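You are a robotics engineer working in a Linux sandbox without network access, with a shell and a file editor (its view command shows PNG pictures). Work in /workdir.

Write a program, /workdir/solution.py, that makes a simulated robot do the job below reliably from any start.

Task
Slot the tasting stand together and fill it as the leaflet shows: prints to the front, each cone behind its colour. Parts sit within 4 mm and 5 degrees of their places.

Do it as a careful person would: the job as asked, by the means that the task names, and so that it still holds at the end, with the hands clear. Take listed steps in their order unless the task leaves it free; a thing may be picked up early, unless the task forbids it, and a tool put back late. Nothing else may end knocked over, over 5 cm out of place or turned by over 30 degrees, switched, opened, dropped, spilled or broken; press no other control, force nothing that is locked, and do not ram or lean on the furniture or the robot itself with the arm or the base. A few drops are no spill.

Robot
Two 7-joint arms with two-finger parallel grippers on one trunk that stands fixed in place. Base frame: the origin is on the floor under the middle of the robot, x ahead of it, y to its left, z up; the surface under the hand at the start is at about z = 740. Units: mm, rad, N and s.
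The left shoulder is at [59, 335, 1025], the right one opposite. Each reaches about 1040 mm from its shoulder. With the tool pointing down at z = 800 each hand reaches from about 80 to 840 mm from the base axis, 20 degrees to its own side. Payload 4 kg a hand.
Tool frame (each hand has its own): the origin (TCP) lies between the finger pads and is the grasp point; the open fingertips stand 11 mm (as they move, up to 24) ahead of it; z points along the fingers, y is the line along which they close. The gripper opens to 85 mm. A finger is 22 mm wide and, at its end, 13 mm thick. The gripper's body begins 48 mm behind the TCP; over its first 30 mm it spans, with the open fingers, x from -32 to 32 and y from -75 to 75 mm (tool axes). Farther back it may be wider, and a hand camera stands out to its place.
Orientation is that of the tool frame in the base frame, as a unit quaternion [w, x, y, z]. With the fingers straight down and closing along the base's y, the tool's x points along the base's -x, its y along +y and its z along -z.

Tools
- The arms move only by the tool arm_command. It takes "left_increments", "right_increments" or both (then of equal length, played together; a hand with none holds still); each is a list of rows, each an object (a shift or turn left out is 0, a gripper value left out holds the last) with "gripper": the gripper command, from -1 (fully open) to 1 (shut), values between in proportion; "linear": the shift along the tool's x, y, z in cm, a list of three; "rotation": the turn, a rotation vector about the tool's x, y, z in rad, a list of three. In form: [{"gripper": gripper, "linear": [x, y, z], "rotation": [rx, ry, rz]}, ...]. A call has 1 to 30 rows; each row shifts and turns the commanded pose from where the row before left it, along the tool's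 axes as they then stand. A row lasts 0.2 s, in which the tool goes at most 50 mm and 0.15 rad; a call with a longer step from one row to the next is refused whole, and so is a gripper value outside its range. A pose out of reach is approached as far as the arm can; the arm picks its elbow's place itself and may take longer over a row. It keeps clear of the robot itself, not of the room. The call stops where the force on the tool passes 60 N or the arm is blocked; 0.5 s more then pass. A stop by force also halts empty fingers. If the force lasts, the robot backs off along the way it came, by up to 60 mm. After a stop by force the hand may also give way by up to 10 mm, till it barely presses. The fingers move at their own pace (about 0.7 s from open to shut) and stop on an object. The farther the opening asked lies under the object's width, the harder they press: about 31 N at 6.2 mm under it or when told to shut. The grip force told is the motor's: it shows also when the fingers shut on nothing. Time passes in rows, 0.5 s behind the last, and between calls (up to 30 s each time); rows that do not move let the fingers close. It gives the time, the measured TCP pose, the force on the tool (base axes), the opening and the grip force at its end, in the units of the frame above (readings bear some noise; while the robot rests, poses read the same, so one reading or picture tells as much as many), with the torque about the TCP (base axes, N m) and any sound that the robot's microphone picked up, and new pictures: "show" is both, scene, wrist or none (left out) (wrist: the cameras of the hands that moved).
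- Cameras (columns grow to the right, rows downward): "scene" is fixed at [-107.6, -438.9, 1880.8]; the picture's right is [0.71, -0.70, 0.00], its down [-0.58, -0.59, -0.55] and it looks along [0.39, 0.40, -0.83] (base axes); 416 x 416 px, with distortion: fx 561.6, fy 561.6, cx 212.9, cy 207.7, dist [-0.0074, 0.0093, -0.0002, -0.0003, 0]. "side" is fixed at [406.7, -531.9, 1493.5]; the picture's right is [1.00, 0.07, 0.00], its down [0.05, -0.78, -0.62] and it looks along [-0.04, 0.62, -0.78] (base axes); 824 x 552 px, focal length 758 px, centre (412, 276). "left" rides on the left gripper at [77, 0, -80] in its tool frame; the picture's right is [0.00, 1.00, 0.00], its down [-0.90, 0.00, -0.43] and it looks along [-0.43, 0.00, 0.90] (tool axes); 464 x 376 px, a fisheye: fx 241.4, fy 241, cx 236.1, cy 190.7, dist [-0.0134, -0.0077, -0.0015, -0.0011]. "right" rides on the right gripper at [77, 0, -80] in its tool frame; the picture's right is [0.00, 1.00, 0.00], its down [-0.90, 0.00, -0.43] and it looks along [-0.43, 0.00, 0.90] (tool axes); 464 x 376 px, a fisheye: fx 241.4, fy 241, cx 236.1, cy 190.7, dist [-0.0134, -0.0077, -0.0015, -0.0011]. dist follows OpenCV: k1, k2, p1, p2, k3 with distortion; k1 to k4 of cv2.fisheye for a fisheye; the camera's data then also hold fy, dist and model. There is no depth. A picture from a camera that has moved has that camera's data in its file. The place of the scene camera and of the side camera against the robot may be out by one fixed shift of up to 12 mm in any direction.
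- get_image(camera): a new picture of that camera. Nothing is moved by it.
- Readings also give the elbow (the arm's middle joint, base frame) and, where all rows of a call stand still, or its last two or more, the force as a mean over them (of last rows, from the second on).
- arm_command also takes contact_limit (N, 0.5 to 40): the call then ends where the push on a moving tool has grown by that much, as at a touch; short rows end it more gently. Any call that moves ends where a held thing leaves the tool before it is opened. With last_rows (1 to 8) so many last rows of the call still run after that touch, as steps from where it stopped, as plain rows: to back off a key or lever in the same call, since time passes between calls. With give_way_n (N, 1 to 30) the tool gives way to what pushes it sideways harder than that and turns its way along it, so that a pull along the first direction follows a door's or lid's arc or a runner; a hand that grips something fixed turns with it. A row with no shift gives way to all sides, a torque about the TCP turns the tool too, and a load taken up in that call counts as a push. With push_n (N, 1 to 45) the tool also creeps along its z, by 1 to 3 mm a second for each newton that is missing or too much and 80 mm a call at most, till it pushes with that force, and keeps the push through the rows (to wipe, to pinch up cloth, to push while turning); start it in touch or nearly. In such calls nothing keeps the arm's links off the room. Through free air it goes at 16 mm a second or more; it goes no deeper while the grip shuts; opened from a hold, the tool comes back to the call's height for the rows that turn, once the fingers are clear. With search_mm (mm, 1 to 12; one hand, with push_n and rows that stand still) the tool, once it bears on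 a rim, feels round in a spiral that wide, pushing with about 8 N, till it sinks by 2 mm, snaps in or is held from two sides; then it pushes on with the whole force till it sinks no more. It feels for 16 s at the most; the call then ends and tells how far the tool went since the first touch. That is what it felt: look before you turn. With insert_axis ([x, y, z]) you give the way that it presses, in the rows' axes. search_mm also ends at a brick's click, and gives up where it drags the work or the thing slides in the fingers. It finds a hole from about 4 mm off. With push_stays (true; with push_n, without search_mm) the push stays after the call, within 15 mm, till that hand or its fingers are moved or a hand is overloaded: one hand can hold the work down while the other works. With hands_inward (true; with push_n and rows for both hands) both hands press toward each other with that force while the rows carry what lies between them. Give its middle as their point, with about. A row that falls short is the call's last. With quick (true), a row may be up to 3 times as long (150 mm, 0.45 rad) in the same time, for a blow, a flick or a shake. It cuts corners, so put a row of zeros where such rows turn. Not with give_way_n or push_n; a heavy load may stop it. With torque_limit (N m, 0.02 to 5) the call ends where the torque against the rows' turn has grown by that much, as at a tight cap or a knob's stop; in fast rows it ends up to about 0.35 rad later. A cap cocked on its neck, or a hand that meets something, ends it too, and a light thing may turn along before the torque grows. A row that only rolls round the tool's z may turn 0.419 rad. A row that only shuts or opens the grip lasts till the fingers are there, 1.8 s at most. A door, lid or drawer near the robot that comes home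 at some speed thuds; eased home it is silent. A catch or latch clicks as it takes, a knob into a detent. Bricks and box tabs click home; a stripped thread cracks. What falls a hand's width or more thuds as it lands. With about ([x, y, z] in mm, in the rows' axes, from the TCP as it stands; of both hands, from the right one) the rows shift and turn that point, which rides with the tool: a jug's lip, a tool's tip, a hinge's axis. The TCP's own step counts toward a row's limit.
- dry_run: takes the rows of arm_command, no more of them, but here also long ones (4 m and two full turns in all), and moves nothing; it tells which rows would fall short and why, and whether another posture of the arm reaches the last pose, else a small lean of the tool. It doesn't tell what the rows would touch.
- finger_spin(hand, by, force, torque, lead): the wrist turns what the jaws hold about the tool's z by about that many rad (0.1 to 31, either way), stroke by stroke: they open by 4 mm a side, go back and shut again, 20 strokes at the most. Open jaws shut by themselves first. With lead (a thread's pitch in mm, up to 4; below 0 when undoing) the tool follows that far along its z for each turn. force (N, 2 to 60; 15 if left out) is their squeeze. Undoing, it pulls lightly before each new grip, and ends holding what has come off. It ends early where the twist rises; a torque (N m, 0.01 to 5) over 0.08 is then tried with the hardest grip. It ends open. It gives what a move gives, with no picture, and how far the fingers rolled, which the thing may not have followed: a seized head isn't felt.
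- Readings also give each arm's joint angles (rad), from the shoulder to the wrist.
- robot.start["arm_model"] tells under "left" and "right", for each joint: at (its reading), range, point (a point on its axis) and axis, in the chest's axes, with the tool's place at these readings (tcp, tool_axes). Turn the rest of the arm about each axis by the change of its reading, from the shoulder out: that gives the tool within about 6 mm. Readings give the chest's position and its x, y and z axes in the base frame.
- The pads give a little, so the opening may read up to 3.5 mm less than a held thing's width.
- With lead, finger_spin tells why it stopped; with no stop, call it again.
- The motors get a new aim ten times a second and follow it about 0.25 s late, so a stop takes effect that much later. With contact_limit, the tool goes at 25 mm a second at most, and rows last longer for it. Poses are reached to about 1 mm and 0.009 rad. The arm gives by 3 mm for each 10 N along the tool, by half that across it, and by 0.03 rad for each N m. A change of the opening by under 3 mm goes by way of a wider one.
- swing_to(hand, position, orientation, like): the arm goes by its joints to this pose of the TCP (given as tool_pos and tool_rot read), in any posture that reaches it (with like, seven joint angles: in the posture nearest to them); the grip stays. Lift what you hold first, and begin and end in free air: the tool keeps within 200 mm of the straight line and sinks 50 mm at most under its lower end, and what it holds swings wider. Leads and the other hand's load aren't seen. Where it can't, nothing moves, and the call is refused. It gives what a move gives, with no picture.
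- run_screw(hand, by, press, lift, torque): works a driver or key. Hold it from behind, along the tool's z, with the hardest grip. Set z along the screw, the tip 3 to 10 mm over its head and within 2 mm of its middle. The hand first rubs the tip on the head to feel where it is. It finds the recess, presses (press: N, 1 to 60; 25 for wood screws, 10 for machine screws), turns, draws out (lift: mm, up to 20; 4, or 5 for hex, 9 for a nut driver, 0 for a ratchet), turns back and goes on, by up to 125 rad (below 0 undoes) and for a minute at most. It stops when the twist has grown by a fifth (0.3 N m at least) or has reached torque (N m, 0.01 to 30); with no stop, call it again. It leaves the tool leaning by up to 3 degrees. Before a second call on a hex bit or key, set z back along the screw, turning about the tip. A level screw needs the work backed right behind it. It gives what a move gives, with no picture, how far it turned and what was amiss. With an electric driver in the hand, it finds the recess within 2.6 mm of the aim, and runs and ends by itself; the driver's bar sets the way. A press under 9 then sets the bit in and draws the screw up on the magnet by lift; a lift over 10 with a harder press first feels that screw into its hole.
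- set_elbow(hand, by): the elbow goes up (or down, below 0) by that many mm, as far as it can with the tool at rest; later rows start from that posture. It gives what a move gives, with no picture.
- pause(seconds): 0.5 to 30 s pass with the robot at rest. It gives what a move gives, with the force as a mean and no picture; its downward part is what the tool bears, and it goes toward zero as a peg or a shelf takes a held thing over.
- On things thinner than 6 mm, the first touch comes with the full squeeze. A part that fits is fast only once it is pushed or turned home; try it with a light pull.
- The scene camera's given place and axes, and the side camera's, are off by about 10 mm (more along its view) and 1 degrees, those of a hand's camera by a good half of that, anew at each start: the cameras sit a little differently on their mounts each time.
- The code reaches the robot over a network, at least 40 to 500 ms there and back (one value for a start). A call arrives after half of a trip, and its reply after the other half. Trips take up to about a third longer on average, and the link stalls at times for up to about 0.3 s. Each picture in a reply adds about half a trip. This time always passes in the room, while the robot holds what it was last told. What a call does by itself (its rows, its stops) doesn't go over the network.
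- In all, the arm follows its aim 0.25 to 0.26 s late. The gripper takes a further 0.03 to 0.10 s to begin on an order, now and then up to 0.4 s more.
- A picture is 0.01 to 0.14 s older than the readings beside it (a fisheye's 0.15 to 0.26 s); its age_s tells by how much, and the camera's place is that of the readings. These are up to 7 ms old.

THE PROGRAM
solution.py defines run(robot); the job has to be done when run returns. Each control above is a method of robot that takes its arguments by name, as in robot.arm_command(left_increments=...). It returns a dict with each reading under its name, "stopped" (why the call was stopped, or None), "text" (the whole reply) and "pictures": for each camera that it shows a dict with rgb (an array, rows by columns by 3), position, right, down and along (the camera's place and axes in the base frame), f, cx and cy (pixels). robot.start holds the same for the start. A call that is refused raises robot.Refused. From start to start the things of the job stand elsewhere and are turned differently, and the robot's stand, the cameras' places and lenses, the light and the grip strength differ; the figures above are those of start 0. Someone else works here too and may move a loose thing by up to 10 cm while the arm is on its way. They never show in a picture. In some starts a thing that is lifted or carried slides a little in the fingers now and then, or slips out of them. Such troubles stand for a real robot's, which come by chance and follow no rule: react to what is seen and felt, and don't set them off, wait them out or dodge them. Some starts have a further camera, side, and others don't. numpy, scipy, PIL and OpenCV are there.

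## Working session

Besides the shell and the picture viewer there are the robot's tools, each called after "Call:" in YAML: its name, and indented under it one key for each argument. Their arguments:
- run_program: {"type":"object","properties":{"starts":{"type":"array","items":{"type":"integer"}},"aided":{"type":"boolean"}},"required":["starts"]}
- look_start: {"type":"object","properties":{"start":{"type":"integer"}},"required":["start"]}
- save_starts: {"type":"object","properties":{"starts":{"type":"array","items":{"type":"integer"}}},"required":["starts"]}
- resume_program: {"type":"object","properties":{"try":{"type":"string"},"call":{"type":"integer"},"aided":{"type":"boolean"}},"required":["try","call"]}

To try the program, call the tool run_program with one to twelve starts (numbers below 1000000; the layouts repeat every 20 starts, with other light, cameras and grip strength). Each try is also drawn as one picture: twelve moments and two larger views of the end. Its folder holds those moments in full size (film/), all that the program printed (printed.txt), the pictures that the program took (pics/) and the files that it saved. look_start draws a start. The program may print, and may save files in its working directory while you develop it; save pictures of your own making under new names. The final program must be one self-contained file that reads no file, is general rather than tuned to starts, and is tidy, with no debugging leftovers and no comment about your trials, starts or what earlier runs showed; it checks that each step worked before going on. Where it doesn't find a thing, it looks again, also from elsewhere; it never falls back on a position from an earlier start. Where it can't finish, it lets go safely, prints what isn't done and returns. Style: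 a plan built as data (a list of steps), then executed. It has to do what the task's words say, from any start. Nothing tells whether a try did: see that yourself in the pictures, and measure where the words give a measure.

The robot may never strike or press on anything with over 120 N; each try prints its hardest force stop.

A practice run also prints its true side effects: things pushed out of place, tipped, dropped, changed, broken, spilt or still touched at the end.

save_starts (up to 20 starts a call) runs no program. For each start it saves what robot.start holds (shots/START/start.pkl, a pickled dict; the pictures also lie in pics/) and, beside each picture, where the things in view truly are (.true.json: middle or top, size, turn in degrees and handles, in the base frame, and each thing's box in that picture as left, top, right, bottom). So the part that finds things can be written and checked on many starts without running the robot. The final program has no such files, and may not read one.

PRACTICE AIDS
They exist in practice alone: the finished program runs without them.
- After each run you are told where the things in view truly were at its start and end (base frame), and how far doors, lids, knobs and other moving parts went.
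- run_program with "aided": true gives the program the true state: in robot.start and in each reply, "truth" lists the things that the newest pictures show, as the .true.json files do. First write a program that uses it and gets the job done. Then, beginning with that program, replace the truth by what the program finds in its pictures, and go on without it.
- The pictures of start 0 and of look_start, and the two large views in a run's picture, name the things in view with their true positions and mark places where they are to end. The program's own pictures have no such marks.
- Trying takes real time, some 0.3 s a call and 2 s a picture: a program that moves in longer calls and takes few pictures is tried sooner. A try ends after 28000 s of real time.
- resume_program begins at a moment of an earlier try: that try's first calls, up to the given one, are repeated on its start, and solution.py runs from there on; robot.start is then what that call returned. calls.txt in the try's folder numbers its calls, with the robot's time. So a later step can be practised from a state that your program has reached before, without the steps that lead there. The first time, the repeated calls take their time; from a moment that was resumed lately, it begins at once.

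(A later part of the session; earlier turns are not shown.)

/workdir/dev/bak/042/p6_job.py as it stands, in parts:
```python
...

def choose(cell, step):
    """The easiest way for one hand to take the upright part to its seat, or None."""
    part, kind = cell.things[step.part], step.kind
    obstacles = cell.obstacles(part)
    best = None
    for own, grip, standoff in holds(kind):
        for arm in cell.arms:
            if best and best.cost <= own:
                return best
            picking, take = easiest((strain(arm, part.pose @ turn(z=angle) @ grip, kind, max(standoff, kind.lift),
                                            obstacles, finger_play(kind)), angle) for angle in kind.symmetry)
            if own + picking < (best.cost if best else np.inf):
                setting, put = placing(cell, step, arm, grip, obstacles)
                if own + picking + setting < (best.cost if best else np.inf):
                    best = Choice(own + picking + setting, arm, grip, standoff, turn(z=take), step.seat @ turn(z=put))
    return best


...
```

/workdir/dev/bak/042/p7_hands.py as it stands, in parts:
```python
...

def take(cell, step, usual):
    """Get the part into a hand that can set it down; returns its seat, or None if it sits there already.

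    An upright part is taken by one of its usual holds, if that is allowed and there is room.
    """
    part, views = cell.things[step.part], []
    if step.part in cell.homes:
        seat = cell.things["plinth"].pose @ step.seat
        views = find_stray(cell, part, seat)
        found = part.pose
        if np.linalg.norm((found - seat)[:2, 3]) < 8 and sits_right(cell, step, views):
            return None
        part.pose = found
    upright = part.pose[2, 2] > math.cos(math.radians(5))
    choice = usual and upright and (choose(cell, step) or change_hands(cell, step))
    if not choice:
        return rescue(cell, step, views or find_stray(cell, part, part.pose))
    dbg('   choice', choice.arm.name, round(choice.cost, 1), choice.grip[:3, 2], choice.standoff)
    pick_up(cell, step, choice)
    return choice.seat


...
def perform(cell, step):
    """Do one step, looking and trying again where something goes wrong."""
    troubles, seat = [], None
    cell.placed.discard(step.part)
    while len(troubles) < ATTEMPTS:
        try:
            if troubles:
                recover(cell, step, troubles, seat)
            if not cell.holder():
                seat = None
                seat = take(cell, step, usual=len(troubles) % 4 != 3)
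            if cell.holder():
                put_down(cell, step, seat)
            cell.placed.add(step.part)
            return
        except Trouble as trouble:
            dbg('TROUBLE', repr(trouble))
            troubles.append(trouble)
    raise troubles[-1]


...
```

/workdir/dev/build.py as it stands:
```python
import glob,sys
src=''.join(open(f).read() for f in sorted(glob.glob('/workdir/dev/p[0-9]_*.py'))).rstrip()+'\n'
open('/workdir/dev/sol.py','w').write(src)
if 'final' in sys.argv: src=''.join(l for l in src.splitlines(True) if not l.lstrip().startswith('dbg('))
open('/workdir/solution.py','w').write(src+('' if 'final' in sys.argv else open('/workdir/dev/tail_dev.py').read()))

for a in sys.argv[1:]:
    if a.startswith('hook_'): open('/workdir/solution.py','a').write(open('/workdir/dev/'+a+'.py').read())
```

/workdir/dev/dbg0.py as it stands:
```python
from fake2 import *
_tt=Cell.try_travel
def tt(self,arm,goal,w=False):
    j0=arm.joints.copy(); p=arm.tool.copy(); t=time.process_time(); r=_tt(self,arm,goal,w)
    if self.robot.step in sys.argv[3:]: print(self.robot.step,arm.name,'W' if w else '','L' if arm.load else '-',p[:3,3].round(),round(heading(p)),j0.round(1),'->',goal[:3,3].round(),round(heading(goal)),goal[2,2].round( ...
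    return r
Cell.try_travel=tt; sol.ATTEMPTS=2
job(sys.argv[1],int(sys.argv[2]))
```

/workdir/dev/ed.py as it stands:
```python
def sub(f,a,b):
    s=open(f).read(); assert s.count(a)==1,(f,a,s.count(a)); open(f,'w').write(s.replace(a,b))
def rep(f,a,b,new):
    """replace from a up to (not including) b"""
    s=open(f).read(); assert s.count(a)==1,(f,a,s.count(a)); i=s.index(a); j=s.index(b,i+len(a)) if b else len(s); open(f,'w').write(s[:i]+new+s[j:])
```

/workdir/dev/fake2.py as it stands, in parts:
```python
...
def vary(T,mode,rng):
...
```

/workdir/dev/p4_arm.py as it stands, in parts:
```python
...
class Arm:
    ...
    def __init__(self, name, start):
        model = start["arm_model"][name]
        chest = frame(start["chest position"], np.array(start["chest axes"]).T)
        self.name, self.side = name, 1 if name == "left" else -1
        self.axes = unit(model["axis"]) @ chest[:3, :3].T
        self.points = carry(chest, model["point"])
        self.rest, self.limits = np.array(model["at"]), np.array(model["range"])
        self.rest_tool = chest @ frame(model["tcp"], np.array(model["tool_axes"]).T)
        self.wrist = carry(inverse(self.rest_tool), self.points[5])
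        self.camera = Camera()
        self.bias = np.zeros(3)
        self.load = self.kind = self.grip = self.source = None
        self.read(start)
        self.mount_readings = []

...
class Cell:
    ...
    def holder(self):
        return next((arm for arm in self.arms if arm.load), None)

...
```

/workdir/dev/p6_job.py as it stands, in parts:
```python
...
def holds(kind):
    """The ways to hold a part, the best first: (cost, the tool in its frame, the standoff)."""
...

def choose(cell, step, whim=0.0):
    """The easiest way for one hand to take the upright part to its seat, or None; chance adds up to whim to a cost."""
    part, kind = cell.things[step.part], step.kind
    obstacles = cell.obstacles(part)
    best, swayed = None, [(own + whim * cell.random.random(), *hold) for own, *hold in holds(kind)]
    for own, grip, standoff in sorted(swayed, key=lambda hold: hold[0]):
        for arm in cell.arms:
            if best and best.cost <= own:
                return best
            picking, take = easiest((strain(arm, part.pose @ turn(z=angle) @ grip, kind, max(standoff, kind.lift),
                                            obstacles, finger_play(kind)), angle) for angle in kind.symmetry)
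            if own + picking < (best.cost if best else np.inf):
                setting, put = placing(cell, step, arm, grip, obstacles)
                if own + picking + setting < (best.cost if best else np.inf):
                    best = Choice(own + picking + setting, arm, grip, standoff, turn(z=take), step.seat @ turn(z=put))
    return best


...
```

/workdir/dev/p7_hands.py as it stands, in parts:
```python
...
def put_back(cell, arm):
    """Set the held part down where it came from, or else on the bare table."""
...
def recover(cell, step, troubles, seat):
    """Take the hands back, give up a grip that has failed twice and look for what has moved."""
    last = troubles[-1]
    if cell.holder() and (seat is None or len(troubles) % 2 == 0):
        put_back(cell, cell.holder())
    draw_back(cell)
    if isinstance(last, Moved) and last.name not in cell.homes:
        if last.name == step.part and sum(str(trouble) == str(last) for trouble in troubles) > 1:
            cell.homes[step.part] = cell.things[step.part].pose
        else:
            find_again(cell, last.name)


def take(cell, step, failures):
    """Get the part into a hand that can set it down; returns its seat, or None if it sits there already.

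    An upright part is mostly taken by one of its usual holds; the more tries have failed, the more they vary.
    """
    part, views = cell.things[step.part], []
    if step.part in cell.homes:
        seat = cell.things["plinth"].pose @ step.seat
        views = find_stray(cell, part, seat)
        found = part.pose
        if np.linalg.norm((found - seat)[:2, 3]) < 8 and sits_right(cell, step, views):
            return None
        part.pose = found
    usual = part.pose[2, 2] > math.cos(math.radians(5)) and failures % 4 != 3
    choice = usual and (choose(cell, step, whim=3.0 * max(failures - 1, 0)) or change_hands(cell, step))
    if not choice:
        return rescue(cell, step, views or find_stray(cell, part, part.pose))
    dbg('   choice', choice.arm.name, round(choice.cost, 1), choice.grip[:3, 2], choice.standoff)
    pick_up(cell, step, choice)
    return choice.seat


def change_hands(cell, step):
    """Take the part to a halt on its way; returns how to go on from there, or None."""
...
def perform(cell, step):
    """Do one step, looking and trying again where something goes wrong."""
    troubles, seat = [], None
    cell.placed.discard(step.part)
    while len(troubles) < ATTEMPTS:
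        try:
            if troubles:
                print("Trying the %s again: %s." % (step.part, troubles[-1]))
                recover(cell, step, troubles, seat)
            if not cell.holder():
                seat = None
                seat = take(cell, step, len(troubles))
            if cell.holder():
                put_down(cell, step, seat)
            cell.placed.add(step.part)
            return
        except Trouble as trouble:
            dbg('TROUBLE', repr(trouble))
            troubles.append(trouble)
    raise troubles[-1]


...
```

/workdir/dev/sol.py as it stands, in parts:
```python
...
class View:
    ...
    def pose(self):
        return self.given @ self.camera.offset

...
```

```bash
cd /workdir/dev; export OMP_NUM_THREADS=1; grep FAIL /tmp/f3 | sed 's/\[.toothpL.*toothpL.\]//' | cut -c1-400; PYTHONPATH=. python3 - <<'E'
from ed import sub
sub('p6_job.py','''def choose(cell, step, whim=0.0):
    """The easiest way for one hand to take the upright part to its seat, or None; chance adds up to whim to a cost."""
''','''def choose(cell, step):
    """The easiest way for one hand to take the upright part to its seat, or None.

    A hand is loath to lean as it did in a grip that it had to give up.
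    """
''')
sub('p6_job.py','''    best, swayed = None, [(own + whim * cell.random.random(), *hold) for own, *hold in holds(kind)]
    for own, grip, standoff in sorted(swayed, key=lambda hold: hold[0]):
        for arm in cell.arms:
            if best and best.cost <= own:
                return best
''','''    best = None
    for least, grip, standoff in holds(kind):
        for arm in cell.arms:
            if best and best.cost <= least:
                return best
            own = least + 12 * sum(abs(old[2, 0] - grip[2, 0]) < 0.12 for name, old in arm.given_up if name == part.name)
''')
sub('p4_arm.py','''        self.load = self.kind = self.grip = self.source = None
''','''        self.load = self.kind = self.grip = self.source = None
        self.given_up = []  # the grips that led nowhere, each with the part's name
''')
sub('p7_hands.py','''def take(cell, step, failures):''','''def take(cell, step, usual):''')
sub('p7_hands.py','''    An upright part is mostly taken by one of its usual holds; the more tries have failed, the more they vary.
''','''    An upright part is taken by one of its usual holds, if that is allowed and there is room.
''')
sub('p7_hands.py','''    usual = part.pose[2, 2] > math.cos(math.radians(5)) and failures % 4 != 3
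    choice = usual and (choose(cell, step, whim=3.0 * max(failures - 1, 0)) or change_hands(cell, step))
''','''    upright = part.pose[2, 2] > math.cos(math.radians(5))
    choice = usual and upright and (choose(cell, step) or change_hands(cell, step))
''')
sub('p7_hands.py','take(cell, step, len(troubles))','take(cell, step, usual=len(troubles) % 4 != 3)')
sub('p7_hands.py','''    last = troubles[-1]
    if cell.holder() and (seat is None or len(troubles) % 2 == 0):
        put_back(cell, cell.holder())
''','''    last, arm = troubles[-1], cell.holder()
    if arm and (seat is None or len(troubles) % 2 == 0):
        arm.given_up.append((step.part, arm.grip))
        put_back(cell, arm)
''')
E
python3 build.py final; sed -i 's/sol.ATTEMPTS=2/sol.ATTEMPTS=int(os.environ.get("A",2))/' dbg0.py; A=5 timeout 500 python3 dbg0.py turn 36 "toothpick pot" | cut -c1-230 | head -50
```

```text
turn 36 [578 -25 110] FAIL sim 578s cpu 211s (167, 'toothpick pot')  ['NO WAY BACK', 'Stopped: no free way for the left arm.', 'Trying the toothpick pot again: no free way for the left arm.'] 14 
toothpick pot left  - [ 467.  158. 1001.] 120 [-0.1  0.2 -0.1  2.1 -0.9  0.7 -1.4] -> [ 433. -353.  843.] -81 -0.97 False  0.4s
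toothpick pot right  - [534.  43. 940.] 35 [ 0.4  0.8 -0.5  1.   0.4  1.4 -0.3] -> [ 290. -640. 1090.] -50 -1.0 True [-0.9  0.2  0.1  1.5 -0.   1.4  0.1] 0.1s
toothpick pot left  - [ 467.  158. 1001.] 120 [-0.1  0.2 -0.1  2.1 -0.9  0.7 -1.4] -> [ 433. -353.  843.] -81 -0.97 True [ 0.9  1.2 -0.5  0.5  0.4  1.2  0.2] 0.2s
toothpick pot left  L [ 433. -353.  817.] -81 [ 0.9  1.3 -0.5  0.5  0.5  1.2  0.2] -> [620.  64. 837.] -160 -0.97 False  0.5s
toothpick pot left  L [ 433. -353.  817.] -81 [ 0.9  1.3 -0.5  0.5  0.5  1.2  0.2] -> [620.  64. 837.] -160 -0.97 False  0.5s
toothpick pot left W L [ 433. -353.  817.] -81 [ 0.9  1.3 -0.5  0.5  0.5  1.2  0.2] -> [620.  64. 837.] -160 -0.97 False  3.0s
toothpick pot left  L [ 433. -353.  817.] -81 [ 0.9  1.3 -0.5  0.5  0.5  1.2  0.2] -> [ 290.  640. 1090.] 50 -1.0 False  0.5s
toothpick pot left  L [ 433. -353.  817.] -81 [ 0.9  1.3 -0.5  0.5  0.5  1.2  0.2] -> [ 290.  640. 1090.] -10 -1.0 False  0.5s
toothpick pot left  L [ 433. -353.  817.] -81 [ 0.9  1.3 -0.5  0.5  0.5  1.2  0.2] -> [ 290.  640. 1090.] 110 -1.0 False  0.5s
toothpick pot left  L [ 433. -353.  817.] -81 [ 0.9  1.3 -0.5  0.5  0.5  1.2  0.2] -> [ 290.  640. 1090.] -70 -1.0 False  0.5s
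toothpick pot left  L [ 433. -353.  817.] -81 [ 0.9  1.3 -0.5  0.5  0.5  1.2  0.2] -> [ 290.  640. 1090.] 170 -1.0 False  0.5s
toothpick pot left  L [ 433. -353.  817.] -81 [ 0.9  1.3 -0.5  0.5  0.5  1.2  0.2] -> [ 400.  560. 1090.] 50 -1.0 False  0.4s
toothpick pot left  L [ 433. -353.  817.] -81 [ 0.9  1.3 -0.5  0.5  0.5  1.2  0.2] -> [ 400.  560. 1090.] -10 -1.0 False  0.4s
toothpick pot left  L [ 433. -353.  817.] -81 [ 0.9  1.3 -0.5  0.5  0.5  1.2  0.2] -> [ 400.  560. 1090.] 110 -1.0 False  0.4s
toothpick pot left  L [ 433. -353.  817.] -81 [ 0.9  1.3 -0.5  0.5  0.5  1.2  0.2] -> [ 400.  560. 1090.] -70 -1.0 False  0.5s
toothpick pot left  L [ 433. -353.  817.] -81 [ 0.9  1.3 -0.5  0.5  0.5  1.2  0.2] -> [ 400.  560. 1090.] 170 -1.0 False  0.6s
toothpick pot left  L [ 433. -353.  817.] -81 [ 0.9  1.3 -0.5  0.5  0.5  1.2  0.2] -> [ 450.  400. 1090.] 50 -1.0 False  0.6s
toothpick pot left  L [ 433. -353.  817.] -81 [ 0.9  1.3 -0.5  0.5  0.5  1.2  0.2] -> [ 450.  400. 1090.] -10 -1.0 False  0.6s
toothpick pot left  L [ 433. -353.  817.] -81 [ 0.9  1.3 -0.5  0.5  0.5  1.2  0.2] -> [ 450.  400. 1090.] 110 -1.0 False  0.5s
toothpick pot left  L [ 433. -353.  817.] -81 [ 0.9  1.3 -0.5  0.5  0.5  1.2  0.2] -> [ 450.  400. 1090.] -70 -1.0 False  0.5s
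toothpick pot left  L [ 433. -353.  817.] -81 [ 0.9  1.3 -0.5  0.5  0.5  1.2  0.2] -> [ 450.  400. 1090.] 170 -1.0 False  0.6s
toothpick pot left  L [ 433. -353.  817.] -81 [ 0.9  1.3 -0.5  0.5  0.5  1.2  0.2] -> [620.  64. 837.] -160 -0.97 False  0.6s
toothpick pot left W L [ 433. -353.  817.] -81 [ 0.9  1.3 -0.5  0.5  0.5  1.2  0.2] -> [620.  64. 837.] -160 -0.97 False  2.8s
toothpick pot left  L [ 433. -353.  817.] -81 [ 0.9  1.3 -0.5  0.5  0.5  1.2  0.2] -> [620.  64. 837.] -160 -0.97 False  0.6s
toothpick pot left  L [ 433. -353.  817.] -81 [ 0.9  1.3 -0.5  0.5  0.5  1.2  0.2] -> [620.  64. 837.] -160 -0.97 False  0.6s
toothpick pot left W L [ 433. -353.  817.] -81 [ 0.9  1.3 -0.5  0.5  0.5  1.2  0.2] -> [620.  64. 837.] -160 -0.97 False  3.4s
toothpick pot left  L [ 433. -353.  817.] -81 [ 0.9  1.3 -0.5  0.5  0.5  1.2  0.2] -> [ 290.  640. 1090.] 50 -1.0 False  0.5s
toothpick pot left  L [ 433. -353.  817.] -81 [ 0.9  1.3 -0.5  0.5  0.5  1.2  0.2] -> [ 290.  640. 1090.] -10 -1.0 False  0.5s
toothpick pot left  L [ 433. -353.  817.] -81 [ 0.9  1.3 -0.5  0.5  0.5  1.2  0.2] -> [ 290.  640. 1090.] 110 -1.0 False  0.6s
toothpick pot left  L [ 433. -353.  817.] -81 [ 0.9  1.3 -0.5  0.5  0.5  1.2  0.2] -> [ 290.  640. 1090.] -70 -1.0 False  0.6s
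toothpick pot left  L [ 433. -353.  817.] -81 [ 0.9  1.3 -0.5  0.5  0.5  1.2  0.2] -> [ 290.  640. 1090.] 170 -1.0 False  0.6s
toothpick pot left  L [ 433. -353.  817.] -81 [ 0.9  1.3 -0.5  0.5  0.5  1.2  0.2] -> [ 400.  560. 1090.] 50 -1.0 False  0.6s
toothpick pot left  L [ 433. -353.  817.] -81 [ 0.9  1.3 -0.5  0.5  0.5  1.2  0.2] -> [ 400.  560. 1090.] -10 -1.0 False  0.6s
toothpick pot left  L [ 433. -353.  817.] -81 [ 0.9  1.3 -0.5  0.5  0.5  1.2  0.2] -> [ 400.  560. 1090.] 110 -1.0 False  0.6s
toothpick pot left  L [ 433. -353.  817.] -81 [ 0.9  1.3 -0.5  0.5  0.5  1.2  0.2] -> [ 400.  560. 1090.] -70 -1.0 False  0.6s
toothpick pot left  L [ 433. -353.  817.] -81 [ 0.9  1.3 -0.5  0.5  0.5  1.2  0.2] -> [ 400.  560. 1090.] 170 -1.0 False  0.7s
toothpick pot left  L [ 433. -353.  817.] -81 [ 0.9  1.3 -0.5  0.5  0.5  1.2  0.2] -> [ 450.  400. 1090.] 50 -1.0 False  0.6s
toothpick pot left  L [ 433. -353.  817.] -81 [ 0.9  1.3 -0.5  0.5  0.5  1.2  0.2] -> [ 450.  400. 1090.] -10 -1.0 False  0.6s
toothpick pot left  L [ 433. -353.  817.] -81 [ 0.9  1.3 -0.5  0.5  0.5  1.2  0.2] -> [ 450.  400. 1090.] 110 -1.0 False  0.5s
toothpick pot left  L [ 433. -353.  817.] -81 [ 0.9  1.3 -0.5  0.5  0.5  1.2  0.2] -> [ 450.  400. 1090.] -70 -1.0 False  0.6s
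toothpick pot left  L [ 433. -353.  817.] -81 [ 0.9  1.3 -0.5  0.5  0.5  1.2  0.2] -> [ 450.  400. 1090.] 170 -1.0 False  0.7s
toothpick pot left  L [ 433. -353.  817.] -81 [ 0.9  1.3 -0.5  0.5  0.5  1.2  0.2] -> [620.  64. 837.] -160 -0.97 False  0.6s
toothpick pot left W L [ 433. -353.  817.] -81 [ 0.9  1.3 -0.5  0.5  0.5  1.2  0.2] -> [620.  64. 837.] -160 -0.97 False  2.8s
toothpick pot left  L [ 433. -353.  817.] -81 [ 0.9  1.3 -0.5  0.5  0.5  1.2  0.2] -> [ 433. -353.  835.] -81 -0.97 False  0.1s
toothpick pot left W L [ 433. -353.  817.] -81 [ 0.9  1.3 -0.5  0.5  0.5  1.2  0.2] -> [ 433. -353.  835.] -81 -0.97 False  0.5s
toothpick pot left  L [ 433. -353.  817.] -81 [ 0.9  1.3 -0.5  0.5  0.5  1.2  0.2] -> [ 290.  640. 1090.] 50 -1.0 False  0.5s
toothpick pot left  L [ 433. -353.  817.] -81 [ 0.9  1.3 -0.5  0.5  0.5  1.2  0.2] -> [ 290.  640. 1090.] -10 -1.0 False  0.6s
toothpick pot left  L [ 433. -353.  817.] -81 [ 0.9  1.3 -0.5  0.5  0.5  1.2  0.2] -> [ 290.  640. 1090.] 110 -1.0 False  0.6s
toothpick pot left  L [ 433. -353.  817.] -81 [ 0.9  1.3 -0.5  0.5  0.5  1.2  0.2] -> [ 290.  640. 1090.] -70 -1.0 False  0.6s
toothpick pot left  L [ 433. -353.  817.] -81 [ 0.9  1.3 -0.5  0.5  0.5  1.2  0.2] -> [ 290.  640. 1090.] 170 -1.0 False  0.6sTraceback (most recent call last):
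  File "/workdir/dev/dbg0.py", line 8, in <module>
    job(sys.argv[1],int(sys.argv[2]))
    ~~~^^^^^^^^^^^^^^^^^^^^^^^^^^^^^^
  File "/workdir/dev/fake2.py", line 66, in job
    print(mode,seed,'[%.0f %.0f %.0f]'%(*p[:2,3],heading(p)),'OK ' if 'built' in out[-1] else 'FAIL','sim %.0fs cpu %.0fs'%(rb.t,time.process_time()-t),rb.slow,WW or '',sorted(set(out[:-1])) or '',len(out)-1 or '',rb.limits[:1] or '',flush=True)
    ~~~~~^^^^^^^^^^^^^^^^^^^^^^^^^^^^^^^^^^^^^^^^^^^^^^^^^^^^^^^^^^^^^^^^^^^^^^^^^^^^^^^^^^^^^^^^^^^^^^^^^^^^^^^^^^^^^^^^^^^^^^^^^^^^^^^^^^^^^^^^^^^^^^^^^^^^^^^^^^^^^^^^^^^^^^^^^^^^^^^^^^^^^^^^^^^^^^^^^^^^^^^^^^^^^^^^^^^^^^^^^^^^^^^^^^^^^^^^^^^^
BrokenPipeError: [Errno 32] Broken pipe
```

```bash
cd /workdir/dev; ls; wc -l p*.py; grep -c . /tmp/f3 /tmp/f4; grep FAIL /tmp/f3 /tmp/f4; ps aux | grep -c fake2
```

```text
__pycache__
bak
build.py
cal.py
cal0.pkl
cal2.py
cal3.py
cmp.py
col_test.py
cone_test.py
dbg0.py
ed.py
edge_test.py
ends042.png
ends042b.png
ex.sh
fake.py
fake2.py
fk
fk.sh
geo.py
geo2.py
geo3.py
geo4.py
grip_view.py
hook_bare.py
hook_cfg.py
hook_drop.py
hook_elbow.py
hook_jam.py
hook_jam2.py
hook_lay.py
hook_move.py
hook_sign.py
hook_some.py
hook_stats.py
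hunt_test.py
kin_test.py
landed.py
leaf.py
lg.sh
lib.py
measure.py
mounts.py
nov_test.py
nowind.py
ov.py
p1_math.py
p2_shapes.py
p3_vision.py
p4_arm.py
p5_survey.py
p6_job.py
p7_hands.py
plan_test.py
pot_test.py
pot_test2.py
prof.py
rect.py
rescue2.py
rescue3.py
rescue_test.py
resid.py
route_test.py
sheet.py
shots.py
shove_test.py
show.py
sm.sh
sol.py
stats_fit.py
stray2.py
stray_test.py
strays.pkl
strays2.pkl
stuck.py
sv_test.py
t1.py
t10.py
t11.py
t12.py
t13.py
t2.py
t3.py
t4.py
t5.py
t6.py
t7.py
t8.py
t9.py
tail_dev.py
why.py
why2.py
why3.py
world.py
    79 p1_math.py
   306 p2_shapes.py
   348 p3_vision.py
   441 p4_arm.py
   376 p5_survey.py
   339 p6_job.py
   472 p7_hands.py
     9 plan_test.py
    15 pot_test.py
    15 pot_test2.py
     9 prof.py
  2409 total
/tmp/f3:13
/tmp/f4:17
/tmp/f3:turn 36 [578 -25 110] FAIL sim 578s cpu 211s (167, 'toothpick pot') ['toothpL', 'toothpL', 'toothpL', 'toothpL', 'toothpL', 'toothpL', 'toothpL', 'toothpL', 'toothpL', 'toothpL', 'toothpL', 'toothpL', 'toothpL', 'toothpL', 'toothpL', 'toothpL', 'toothpL', 'toothpL', 'toothpL', 'toothpL', 'toothpL', 'toothpL', 'toothpL', 'toothpL', 'toothpL', 'toothpL', 'toothpL', 'toothpL'] ['NO WAY BACK', 'Stopped: no free way for the left arm.', 'Trying the toothpick pot again: no free way for the left arm.'] 14 
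5
```

```bash
cd /workdir/dev; cat p4_arm.py
```

```text
# ---------------------------------------------------------------- the arms

FULL_OPENING = 85.0
LONGEST_REACH = 722.0
ROW_TURN = 0.14
SLIDE = 18.0
HOVER = SLIDE + 8
LOW_THINGS, TALL_THINGS, CEILING = TABLE + 55, TABLE + 140, TABLE + 420
ROBOT = Boxes.of([(-90, 70, -70, 70, TABLE, 1900)] + [(0, 120, y - 60, y + 60, TABLE, 940) for y in (-330, 330)])
TABLE_TOP = Boxes.of([(-200, 1200, -1200, 1200, TABLE - 100, TABLE)])


class Trouble(Exception):
    """A step didn't work out."""


class Blocked(Trouble):
    """A hand met something on its way."""


class Moved(Trouble):
    """A thing isn't where it was last seen."""

    def __init__(self, name):
        super().__init__("the %s isn't where it was" % name)
        self.name = name


def airspace_floor(height):
    """All the room over the table up to a height."""
    return Boxes.of([(150, 1200, -1200, 1200, TABLE, height)])


def pointing(position, yaw, lean=0.0):
    """A tool pose with the fingers down, leaning by lean towards the heading yaw."""
    return shift(*position) @ turn(z=yaw) @ turn(y=180 - lean)


def aim(target, distance, yaw, lean):
    """The tool pose from which the camera sees the target a little over the picture's middle."""
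    tool = pointing((0, 0, 0), yaw, lean)
    tool[:3, 3] = np.asarray(target) - carry(tool @ MOUNT, (0, -0.1 * distance, distance))
    return tool


def finger_reach(opening):
    """How far the fingertips stand ahead of the TCP."""
    return math.sqrt(57.1 ** 2 - (opening / 2 - 4.9) ** 2) - 32.8


def gripper_value(opening):
    return float(np.clip(1 - 2 * opening / FULL_OPENING, -1, 1))


def gripper_boxes(opening):
    half, tip = opening / 2, finger_reach(opening)
    spans = [(-32, 32, -60, 60, -78, -48), (-40, 40, -46, 46, -170, -78), (-58, -28, -22, 22, -127, -82),
             (38, 88, -48, 48, -185, -128), (84, 100, -22, 22, -125, -86)]
    for side in (-1, 1):
        spans += [(-11, 11, side * half, side * (half + 13), tip - 28, tip),
                  (-14, 14, side * half, side * (half + 32), tip - 58, tip - 28),
                  (-19, 19, side * 8, side * (half + 14), -48, tip - 50),
                  (-18, 18, side * 56, side * 78, -97, -35)]
    return Boxes.join([Boxes.of(spans), Boxes.of([(-17, 17, -17, 17, -36, -2)]).at(MOUNT)])


def between(start, end, yaw=None, step=30.0):
    """Poses along a straight line, turning by yaw about the vertical and by the rest as the tool leans."""
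    if yaw is None:
        yaw = swing_angle(start, end)
    rest = rotation_vector(inverse(start) @ turn(z=-yaw) @ end)
    line = end[:3, 3] - start[:3, 3]
    count = max(1, math.ceil(np.linalg.norm(line) / step),
                math.ceil((abs(math.radians(yaw)) + np.linalg.norm(rest)) / ROW_TURN))
    return [frame(start[:3, 3] + share * line, (turn(z=share * yaw) @ start)[:3, :3] @ rotation_matrix(share * rest))
            for share in np.arange(1, count + 1) / count]


def swing_angle(start, end):
    return wrap(math.degrees(math.atan2(end[1, 1], end[0, 1]) - math.atan2(start[1, 1], start[0, 1])))


def poses_along(start, legs):
    """Poses along straight legs, each given by its end and its turn about the vertical."""
    poses = [start]
    for end, yaw in legs:
        if not np.allclose(poses[-1], end):
            poses += between(poses[-1], end, yaw)
    return poses[1:]


def plain_ways(arm, goal):
    """The legs of the ways straight up and then across to over the goal, the lowest first."""
    return [[(shift(z=up) @ arm.tool, 0), (shift(z=down) @ goal, yaw)] for yaw in arm.turnings(goal)
            for up, down in sorted(product(range(0, 271, 30), repeat=2), key=sum)]


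def winding_ways(arm, goal, random):
    """The legs of ways by chance, which turn the hand as it rises and pass a further pose."""
    def swung(place, yaw):
        return frame(place, (turn(z=yaw) @ arm.tool)[:3, :3])

    ways = []
    for yaw in np.repeat(arm.turnings(goal), (400, 200)):
        (up, down), (early, later) = random.uniform(0, 210, 2), random.normal((0, yaw / 2), (12, 35))
        first, last = swung(arm.tool[:3, 3] + (0, 0, up), early), shift(z=down) @ goal
        place = np.clip(random.normal((first + last)[:3, 3] / 2, (80, 80, 35)), (260, -380, 0), (680, 380, CEILING))
        ways.append([(first, early), (swung(place, later), later - early), (last, yaw - later)])
    return ways


def rows_through(start, poses):
    rows = []
    for pose in poses:
        twist = to_twist(inverse(start) @ pose)
        rows.append({"linear": (twist[:3] / 10).tolist(), "rotation": twist[3:].tolist()})
        start = pose
    return rows


class Arm:
    """One arm: its kinematics, its latest readings and what it holds."""

    def __init__(self, name, start):
        model = start["arm_model"][name]
        chest = frame(start["chest position"], np.array(start["chest axes"]).T)
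        self.name, self.side = name, 1 if name == "left" else -1
        self.axes = unit(model["axis"]) @ chest[:3, :3].T
        self.points = carry(chest, model["point"])
        self.rest, self.limits = np.array(model["at"]), np.array(model["range"])
        self.rest_tool = chest @ frame(model["tcp"], np.array(model["tool_axes"]).T)
        self.wrist = carry(inverse(self.rest_tool), self.points[5])
        self.camera = Camera()
        self.bias = np.zeros(3)
        self.load = self.kind = self.grip = self.source = None
        self.given_up = []  # the grips that led nowhere, each with the part's name
        self.read(start)
        self.mount_readings = []

    def read(self, reply):
        w, x, y, z = reply[self.name + "_tool_rot"]
        self.reading = np.array(reply[self.name + "_tool_pos"], float)
        self.tool = frame(self.reading + self.bias, Rotation.from_quat([x, y, z, w]).as_matrix())
        self.joints = np.array(reply[self.name + "_joint angles"], float)
        self.opening = float(reply[self.name + "_grip_width"])
        self.force = np.array(reply[self.name + "_force"], float)
        if self.load:
            self.load.pose = self.tool @ inverse(self.grip)

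    def chain(self, joints):
        """The tool's pose, and a point and the axis of each joint."""
        rotation, origin = np.eye(3), np.zeros(3)
        points, axes = np.empty((7, 3)), np.empty((7, 3))
        for index, (point, axis, angle) in enumerate(zip(self.points, self.axes, joints - self.rest)):
            points[index], axes[index] = rotation @ point + origin, rotation @ axis
            rotation = rotation @ rotation_matrix(axis * angle)
            origin = points[index] - rotation @ point
        return frame(origin, rotation) @ self.rest_tool, points, axes

    def follow(self, joints, goal, rounds=3, fixed=None):
        """The joints after the least motion that brings the tool to the goal, or None."""
        for _ in range(rounds + 1):
            tool, points, axes = self.chain(joints)
            error = np.concatenate([(goal[:3, 3] - tool[:3, 3]) / 300,
                                    cv2.Rodrigues(goal[:3, :3] @ tool[:3, :3].T)[0][:, 0]])
            if np.linalg.norm(error) < 0.004:
                return joints
            jacobian = np.vstack([np.cross(axes, tool[:3, 3] - points).T / 300, axes.T])
            if fixed is not None:
                jacobian[:, fixed] = 0
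            step = jacobian.T @ np.linalg.solve(jacobian @ jacobian.T + 1e-4 * np.eye(6), error)
            joints = joints + step / max(1.0, np.abs(step).max() / 0.5)
        return None

    def stretch(self, tool):
        """The distance from the shoulder to the wrist."""
        return float(np.linalg.norm(carry(tool, self.wrist) - self.points[1]))

    def to_limits(self, joints):
        return float(min((joints - self.limits[:, 0]).min(), (self.limits[:, 1] - joints).min()))

    def posture(self, tool):
        """The joints for a tool pose with the elbow straight up, or None."""
        if not 270 < self.stretch(tool) < LONGEST_REACH:
            return None
        towards = carry(tool, self.wrist) - self.points[1]
        joints = np.array([math.atan2(towards[1], towards[0]) * self.axes[0, 2], 0.6, 0, 1.3, 0, 1.2, 0])
        joints[6] = math.radians(swing_angle(self.chain(joints)[0], tool)) * np.sign(self.chain(joints)[2][6, 2])
        joints = self.follow(joints, tool, 25, fixed=2)
        if joints is None:
            return None
        joints = np.radians(wrap(np.degrees(joints)))
        return joints if self.to_limits(joints) > 0.12 else None

    def turnings(self, goal):
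        """The two ways round to the goal's heading: the shorter first, unless it winds the wrist up to its end."""
        def winding(yaw):
            joints = self.joints
            for pose in between(self.tool, goal, yaw, 60.0):
                followed = self.follow(joints, pose, 5)
                joints = joints if followed is None else followed
            return abs(joints[6])

        yaw = swing_angle(self.tool, goal)
        other = yaw - math.copysign(360, yaw)
        return (other, yaw) if 2.55 < winding(yaw) > winding(other) else (yaw, other)

    def links(self, joints):
        tool, points, _ = self.chain(joints)
        return Boxes.join([Boxes.around(points[1], points[3], 50), Boxes.around(points[3], points[5], 48),
                           Boxes.around(points[5], carry(tool, (0, 0, -200)), 44)])

    def boxes(self):
        return Boxes.join([self.links(self.joints), gripper_boxes(self.opening).at(self.tool)])


class Cell:
    """The robot and what it knows of the things around it."""

    def __init__(self, robot):
        self.robot = robot
        self.arms = [Arm(name, robot.start) for name in ("left", "right")]
        self.things = {}
        self.placed = set()
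        self.homes = {}  # where the parts waited that have left their places
        self.random = np.random.default_rng(0)
        self.calibrated = False

    def other(self, arm):
        return self.arms[arm is self.arms[0]]

    def holder(self):
        return next((arm for arm in self.arms if arm.load), None)

    def learn(self, found):
        """Take in things that were found, or their new places."""
        for thing in found:
            self.things.setdefault(thing.name, thing).pose = thing.pose

    def things_but(self, names):
        return [thing for name, thing in self.things.items() if name not in names]

    def obstacles(self, *ignored):
        return Boxes.join([ROBOT, TABLE_TOP]
                          + [thing.boxes() for thing in self.things.values() if thing not in ignored])

    def screens(self, *ignored):
        """What may stand in the way of a camera."""
        return Boxes.join(thing.boxes() for thing in self.things.values()
                          if thing not in ignored and thing.name not in ("leaflet", "unseen things"))

    def call(self, control, **arguments):
        """Use one of the robot's controls, take in its readings and see that what was held still is."""
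        try:
            reply = getattr(self.robot, control)(**arguments)
        except self.robot.Refused as refusal:
            raise Trouble("a move was refused (%s)" % refusal) from refusal
        for arm in self.arms:
            arm.read(reply)
        self.check_loads()
        return reply

    def check_loads(self):
        for arm in self.arms:
            if arm.load and arm.opening < 0.4 * arm.kind.width:
                part, arm.load = arm.load, None
                part.pose = shift(z=TABLE - part.boxes().corners[..., 2].min()) @ part.pose
                raise Trouble("the %s slipped out of the hand" % part.name)

    def look(self, arm):
        """A picture from the hand at rest; the camera's place also tells the small error of the tool's reading."""
        reply = self.call("arm_command", **{arm.name + "_increments": [{}] * 2}, show="wrist")
        picture = reply["pictures"][arm.name]
        if not self.calibrated:
            arm.mount_readings.append(arm.tool[:3, :3].T @ (picture["position"] - arm.reading))
            arm.camera.mount[:3, 3] = np.mean(arm.mount_readings[-4:], axis=0)
        view = View(arm.camera, picture)
        arm.bias = view.tool[:3, 3] - arm.reading
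        arm.read(reply)
        if arm.camera.white is None:
            arm.camera.white = view.table_colour()
        view.robot = Boxes.join([gripper_boxes(arm.opening).at(arm.tool), self.other(arm).boxes()])
        return view

    # ---- moves

    def command(self, arm, rows, **options):
        """Play the rows; returns why they were stopped, or None."""
        for first in range(0, len(rows), 30):
            reply = self.call("arm_command", **{arm.name + "_increments": rows[first:first + 30]}, **options)
            if reply["stopped"]:
                return reply["stopped"]
        return None

    def straight(self, arm, goal, step=30.0, **options):
        return self.command(arm, rows_through(arm.tool, between(arm.tool, goal, step=step)) + [{}, {}], **options)

    def nudge(self, arm, offset, step=5.0, **options):
        """Shift the commanded pose by an offset in base axes."""
        count = max(1, math.ceil(np.linalg.norm(offset) / step))
        row = {"linear": (arm.tool[:3, :3].T @ np.asarray(offset, float) / count / 10).tolist()}
        return self.command(arm, [row] * count + [{}, {}], **options)

    def settle(self, arm, goal, tolerance, point=(0, 0, 0)):
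        """Go to a nearby pose, then take out the error left at a point of the tool by small shifts alone."""
        distance, angle = gap(arm.tool, goal)
        stopped = (distance > 3 or angle > 0.5) and self.straight(arm, goal, 8.0, contact_limit=6)
        for _ in range(4):
            if stopped or np.linalg.norm(arm.force) > 8:
                raise Blocked("the %s hand met something" % arm.name)
            error = carry(goal, point) - carry(arm.tool, point)
            if np.linalg.norm(error[:2]) < tolerance and abs(error[2]) < 3 * tolerance:
                return
            stopped = self.nudge(arm, error, contact_limit=6)

    def push_down(self, arm, force, **manner):
        self.command(arm, [{}] * (3 if "search_mm" in manner else 20), push_n=force,
                     insert_axis=(-arm.tool[2, :3]).tolist(), **manner)

    def set_opening(self, arm, opening):
        self.command(arm, [{"gripper": gripper_value(opening)}, {}])

    def open_safely(self, arm, opening):
        """Set the opening, first taking the hand away if the fingers would have no room."""
        if abs(arm.opening - opening) > 2:
            around = Boxes.join([self.obstacles(), self.other(arm).boxes()])
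            if gripper_boxes(opening).at(arm.tool).clearance(around) < 4:
                self.park(arm)
            self.set_opening(arm, opening)

    # ---- routes

    def margins(self, arm, joints, tool, hand, obstacles, rival):
        """How far the hand keeps from the obstacles, the forearm from the things, and both from the other arm."""
        moved, links = hand.at(tool), arm.links(joints)
        return np.array([moved.clearance(obstacles, 10), links[1:].clearance(obstacles[len(ROBOT.centres):], 10),
                         Boxes.join([moved, links]).clearance(rival, 15)])

    def trace(self, arm, joints, poses, scene, least):
        """The joints at the end of the poses, or None if a limit or an obstacle is in the way."""
        track, spare = [], min(0.03, arm.to_limits(joints) - 0.02)
        for pose in poses:
            joints = arm.follow(joints, pose, 5) if arm.stretch(pose) < LONGEST_REACH + 6 else None
            if joints is None or arm.to_limits(joints) < spare:
                return None
            track.append(joints)
        if all(np.all(self.margins(arm, angles, pose, *scene) >= least) for pose, angles in zip(poses, track)):
            return joints
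        return None

    def route(self, arm, goal, floor, ways):
        """The poses of the first free one of the ways that crosses over the floor height, or None."""
        start, hand = arm.tool, self.hand_boxes(arm)
        obstacles = self.obstacles(arm.load)
        scene = hand, obstacles, self.other(arm).boxes()
        beneath = Boxes.join([obstacles, airspace_floor(floor)])
        least = self.margins(arm, arm.joints, start, *scene) - 2
        least[0] = min(least[0], hand.at(goal).clearance(obstacles) - 2)
        heads = {}
        for legs in ways:
            first, last = legs[0][0], legs[-1][0]
            if (arm.stretch(last) > LONGEST_REACH or last[2, 3] > max(CEILING, goal[2, 3])
                    or first[2, 3] > max(CEILING, start[2, 3])
                    or min(hand.at(pose).clearance(beneath) for pose, _ in legs) < 10):
                continue
            if first.tobytes() not in heads:
                head = poses_along(start, legs[:1])
                heads[first.tobytes()] = head, self.trace(arm, arm.joints, head, scene, least)
            head, joints = heads[first.tobytes()]
            across, tail = poses_along(first, legs[1:]), poses_along(last, [(goal, 0)])
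            if joints is not None and all(hand.at(pose).clearance(beneath) >= 10 for pose in across[::-3]):
                joints = self.trace(arm, joints, across, scene, (8, *least[1:]))
                if joints is not None and self.trace(arm, joints, tail, scene, least) is not None:
                    return head + across + tail
        return None

    def hand_boxes(self, arm):
        """The hand and its load, with room for the load to slide down between the pads."""
        hand = gripper_boxes(arm.opening)
        if not arm.load:
            return hand
        return Boxes.join([hand] + [arm.load.shape.boxes.at(inverse(arm.grip) @ shift(z=-slide))
                                    for slide in (0, SLIDE)])

    def try_travel(self, arm, goal, winding=False):
        ways = winding_ways(arm, goal, self.random) if winding else plain_ways(arm, goal)
        poses = next(filter(None, (self.route(arm, goal, floor, ways) for floor in (TALL_THINGS, LOW_THINGS))), None)
        if poses is None:
            return False
        if self.command(arm, rows_through(arm.tool, poses) + [{}, {}]):
            raise Blocked("the %s arm didn't get through" % arm.name)
        return gap(arm.tool, goal)[0] < 12

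    def make_way(self, arm, goal):
        """Go to a pose with the other arm parked, if need be by a winding way or by way of the own parking place."""
        other = self.other(arm)
        return any((mover is None or self.park(mover)) and self.try_travel(arm, goal, winding) for mover, winding
                   in ((other, False), (None, True), (arm, False), (other, False), (None, True)))

    def travel(self, arm, goal):
        """Go to a pose through free air."""
        if not (self.try_travel(arm, goal) or self.make_way(arm, goal)):
            raise Trouble("no free way for the %s arm" % arm.name)

    def park(self, arm):
        """Take the arm out to its own side, high up and with its wrist unwound; tells whether it got there."""
        places = [np.array([x, arm.side * y, 1090.0]) for x, y in ((290, 640), (400, 560), (450, 400))]
        if np.linalg.norm(arm.tool[:3, 3] - places[0]) > 20:
            yaws = [180 + arm.side * 50 + extra for extra in (0, -60, 60, -120, 120)]
            if not any(self.try_travel(arm, pointing(place, yaw)) for place in places for yaw in yaws):
                return False
        self.raise_elbow(arm)
        return True

    def raise_elbow(self, arm):
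        joints = arm.posture(arm.tool)
        if joints is not None and abs(arm.joints[2]) > 0.3 and abs(joints[6] - arm.joints[6]) < 2:
            x, y, z, w = Rotation.from_matrix(arm.tool[:3, :3]).as_quat()
            with suppress(self.robot.Refused):
                arm.read(self.robot.swing_to(hand=arm.name, position=arm.reading.tolist(),
                                             orientation=[w, x, y, z], like=joints.tolist()))

    def is_free(self, arm, tool, margin=15.0):
        joints = arm.posture(tool)
        if joints is None:
            return False
        hand = self.hand_boxes(arm).at(tool)
        return (hand.clearance(self.obstacles(arm.load)) > margin
                and Boxes.join([hand, arm.links(joints)]).clearance(self.other(arm).boxes()) > 25)

    def go_to_any(self, arm, poses, movers):
        """Go to the first of the poses that the arm can get to, parking the movers in turn while there is none."""
        for mover in (*movers, None):
            free = list(islice((tool for tool in poses if self.is_free(arm, tool)), 5))
            if any(self.try_travel(arm, tool) for tool in free):
                return True
            if mover and (free or mover is not arm):
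                self.park(mover)
        return False
```

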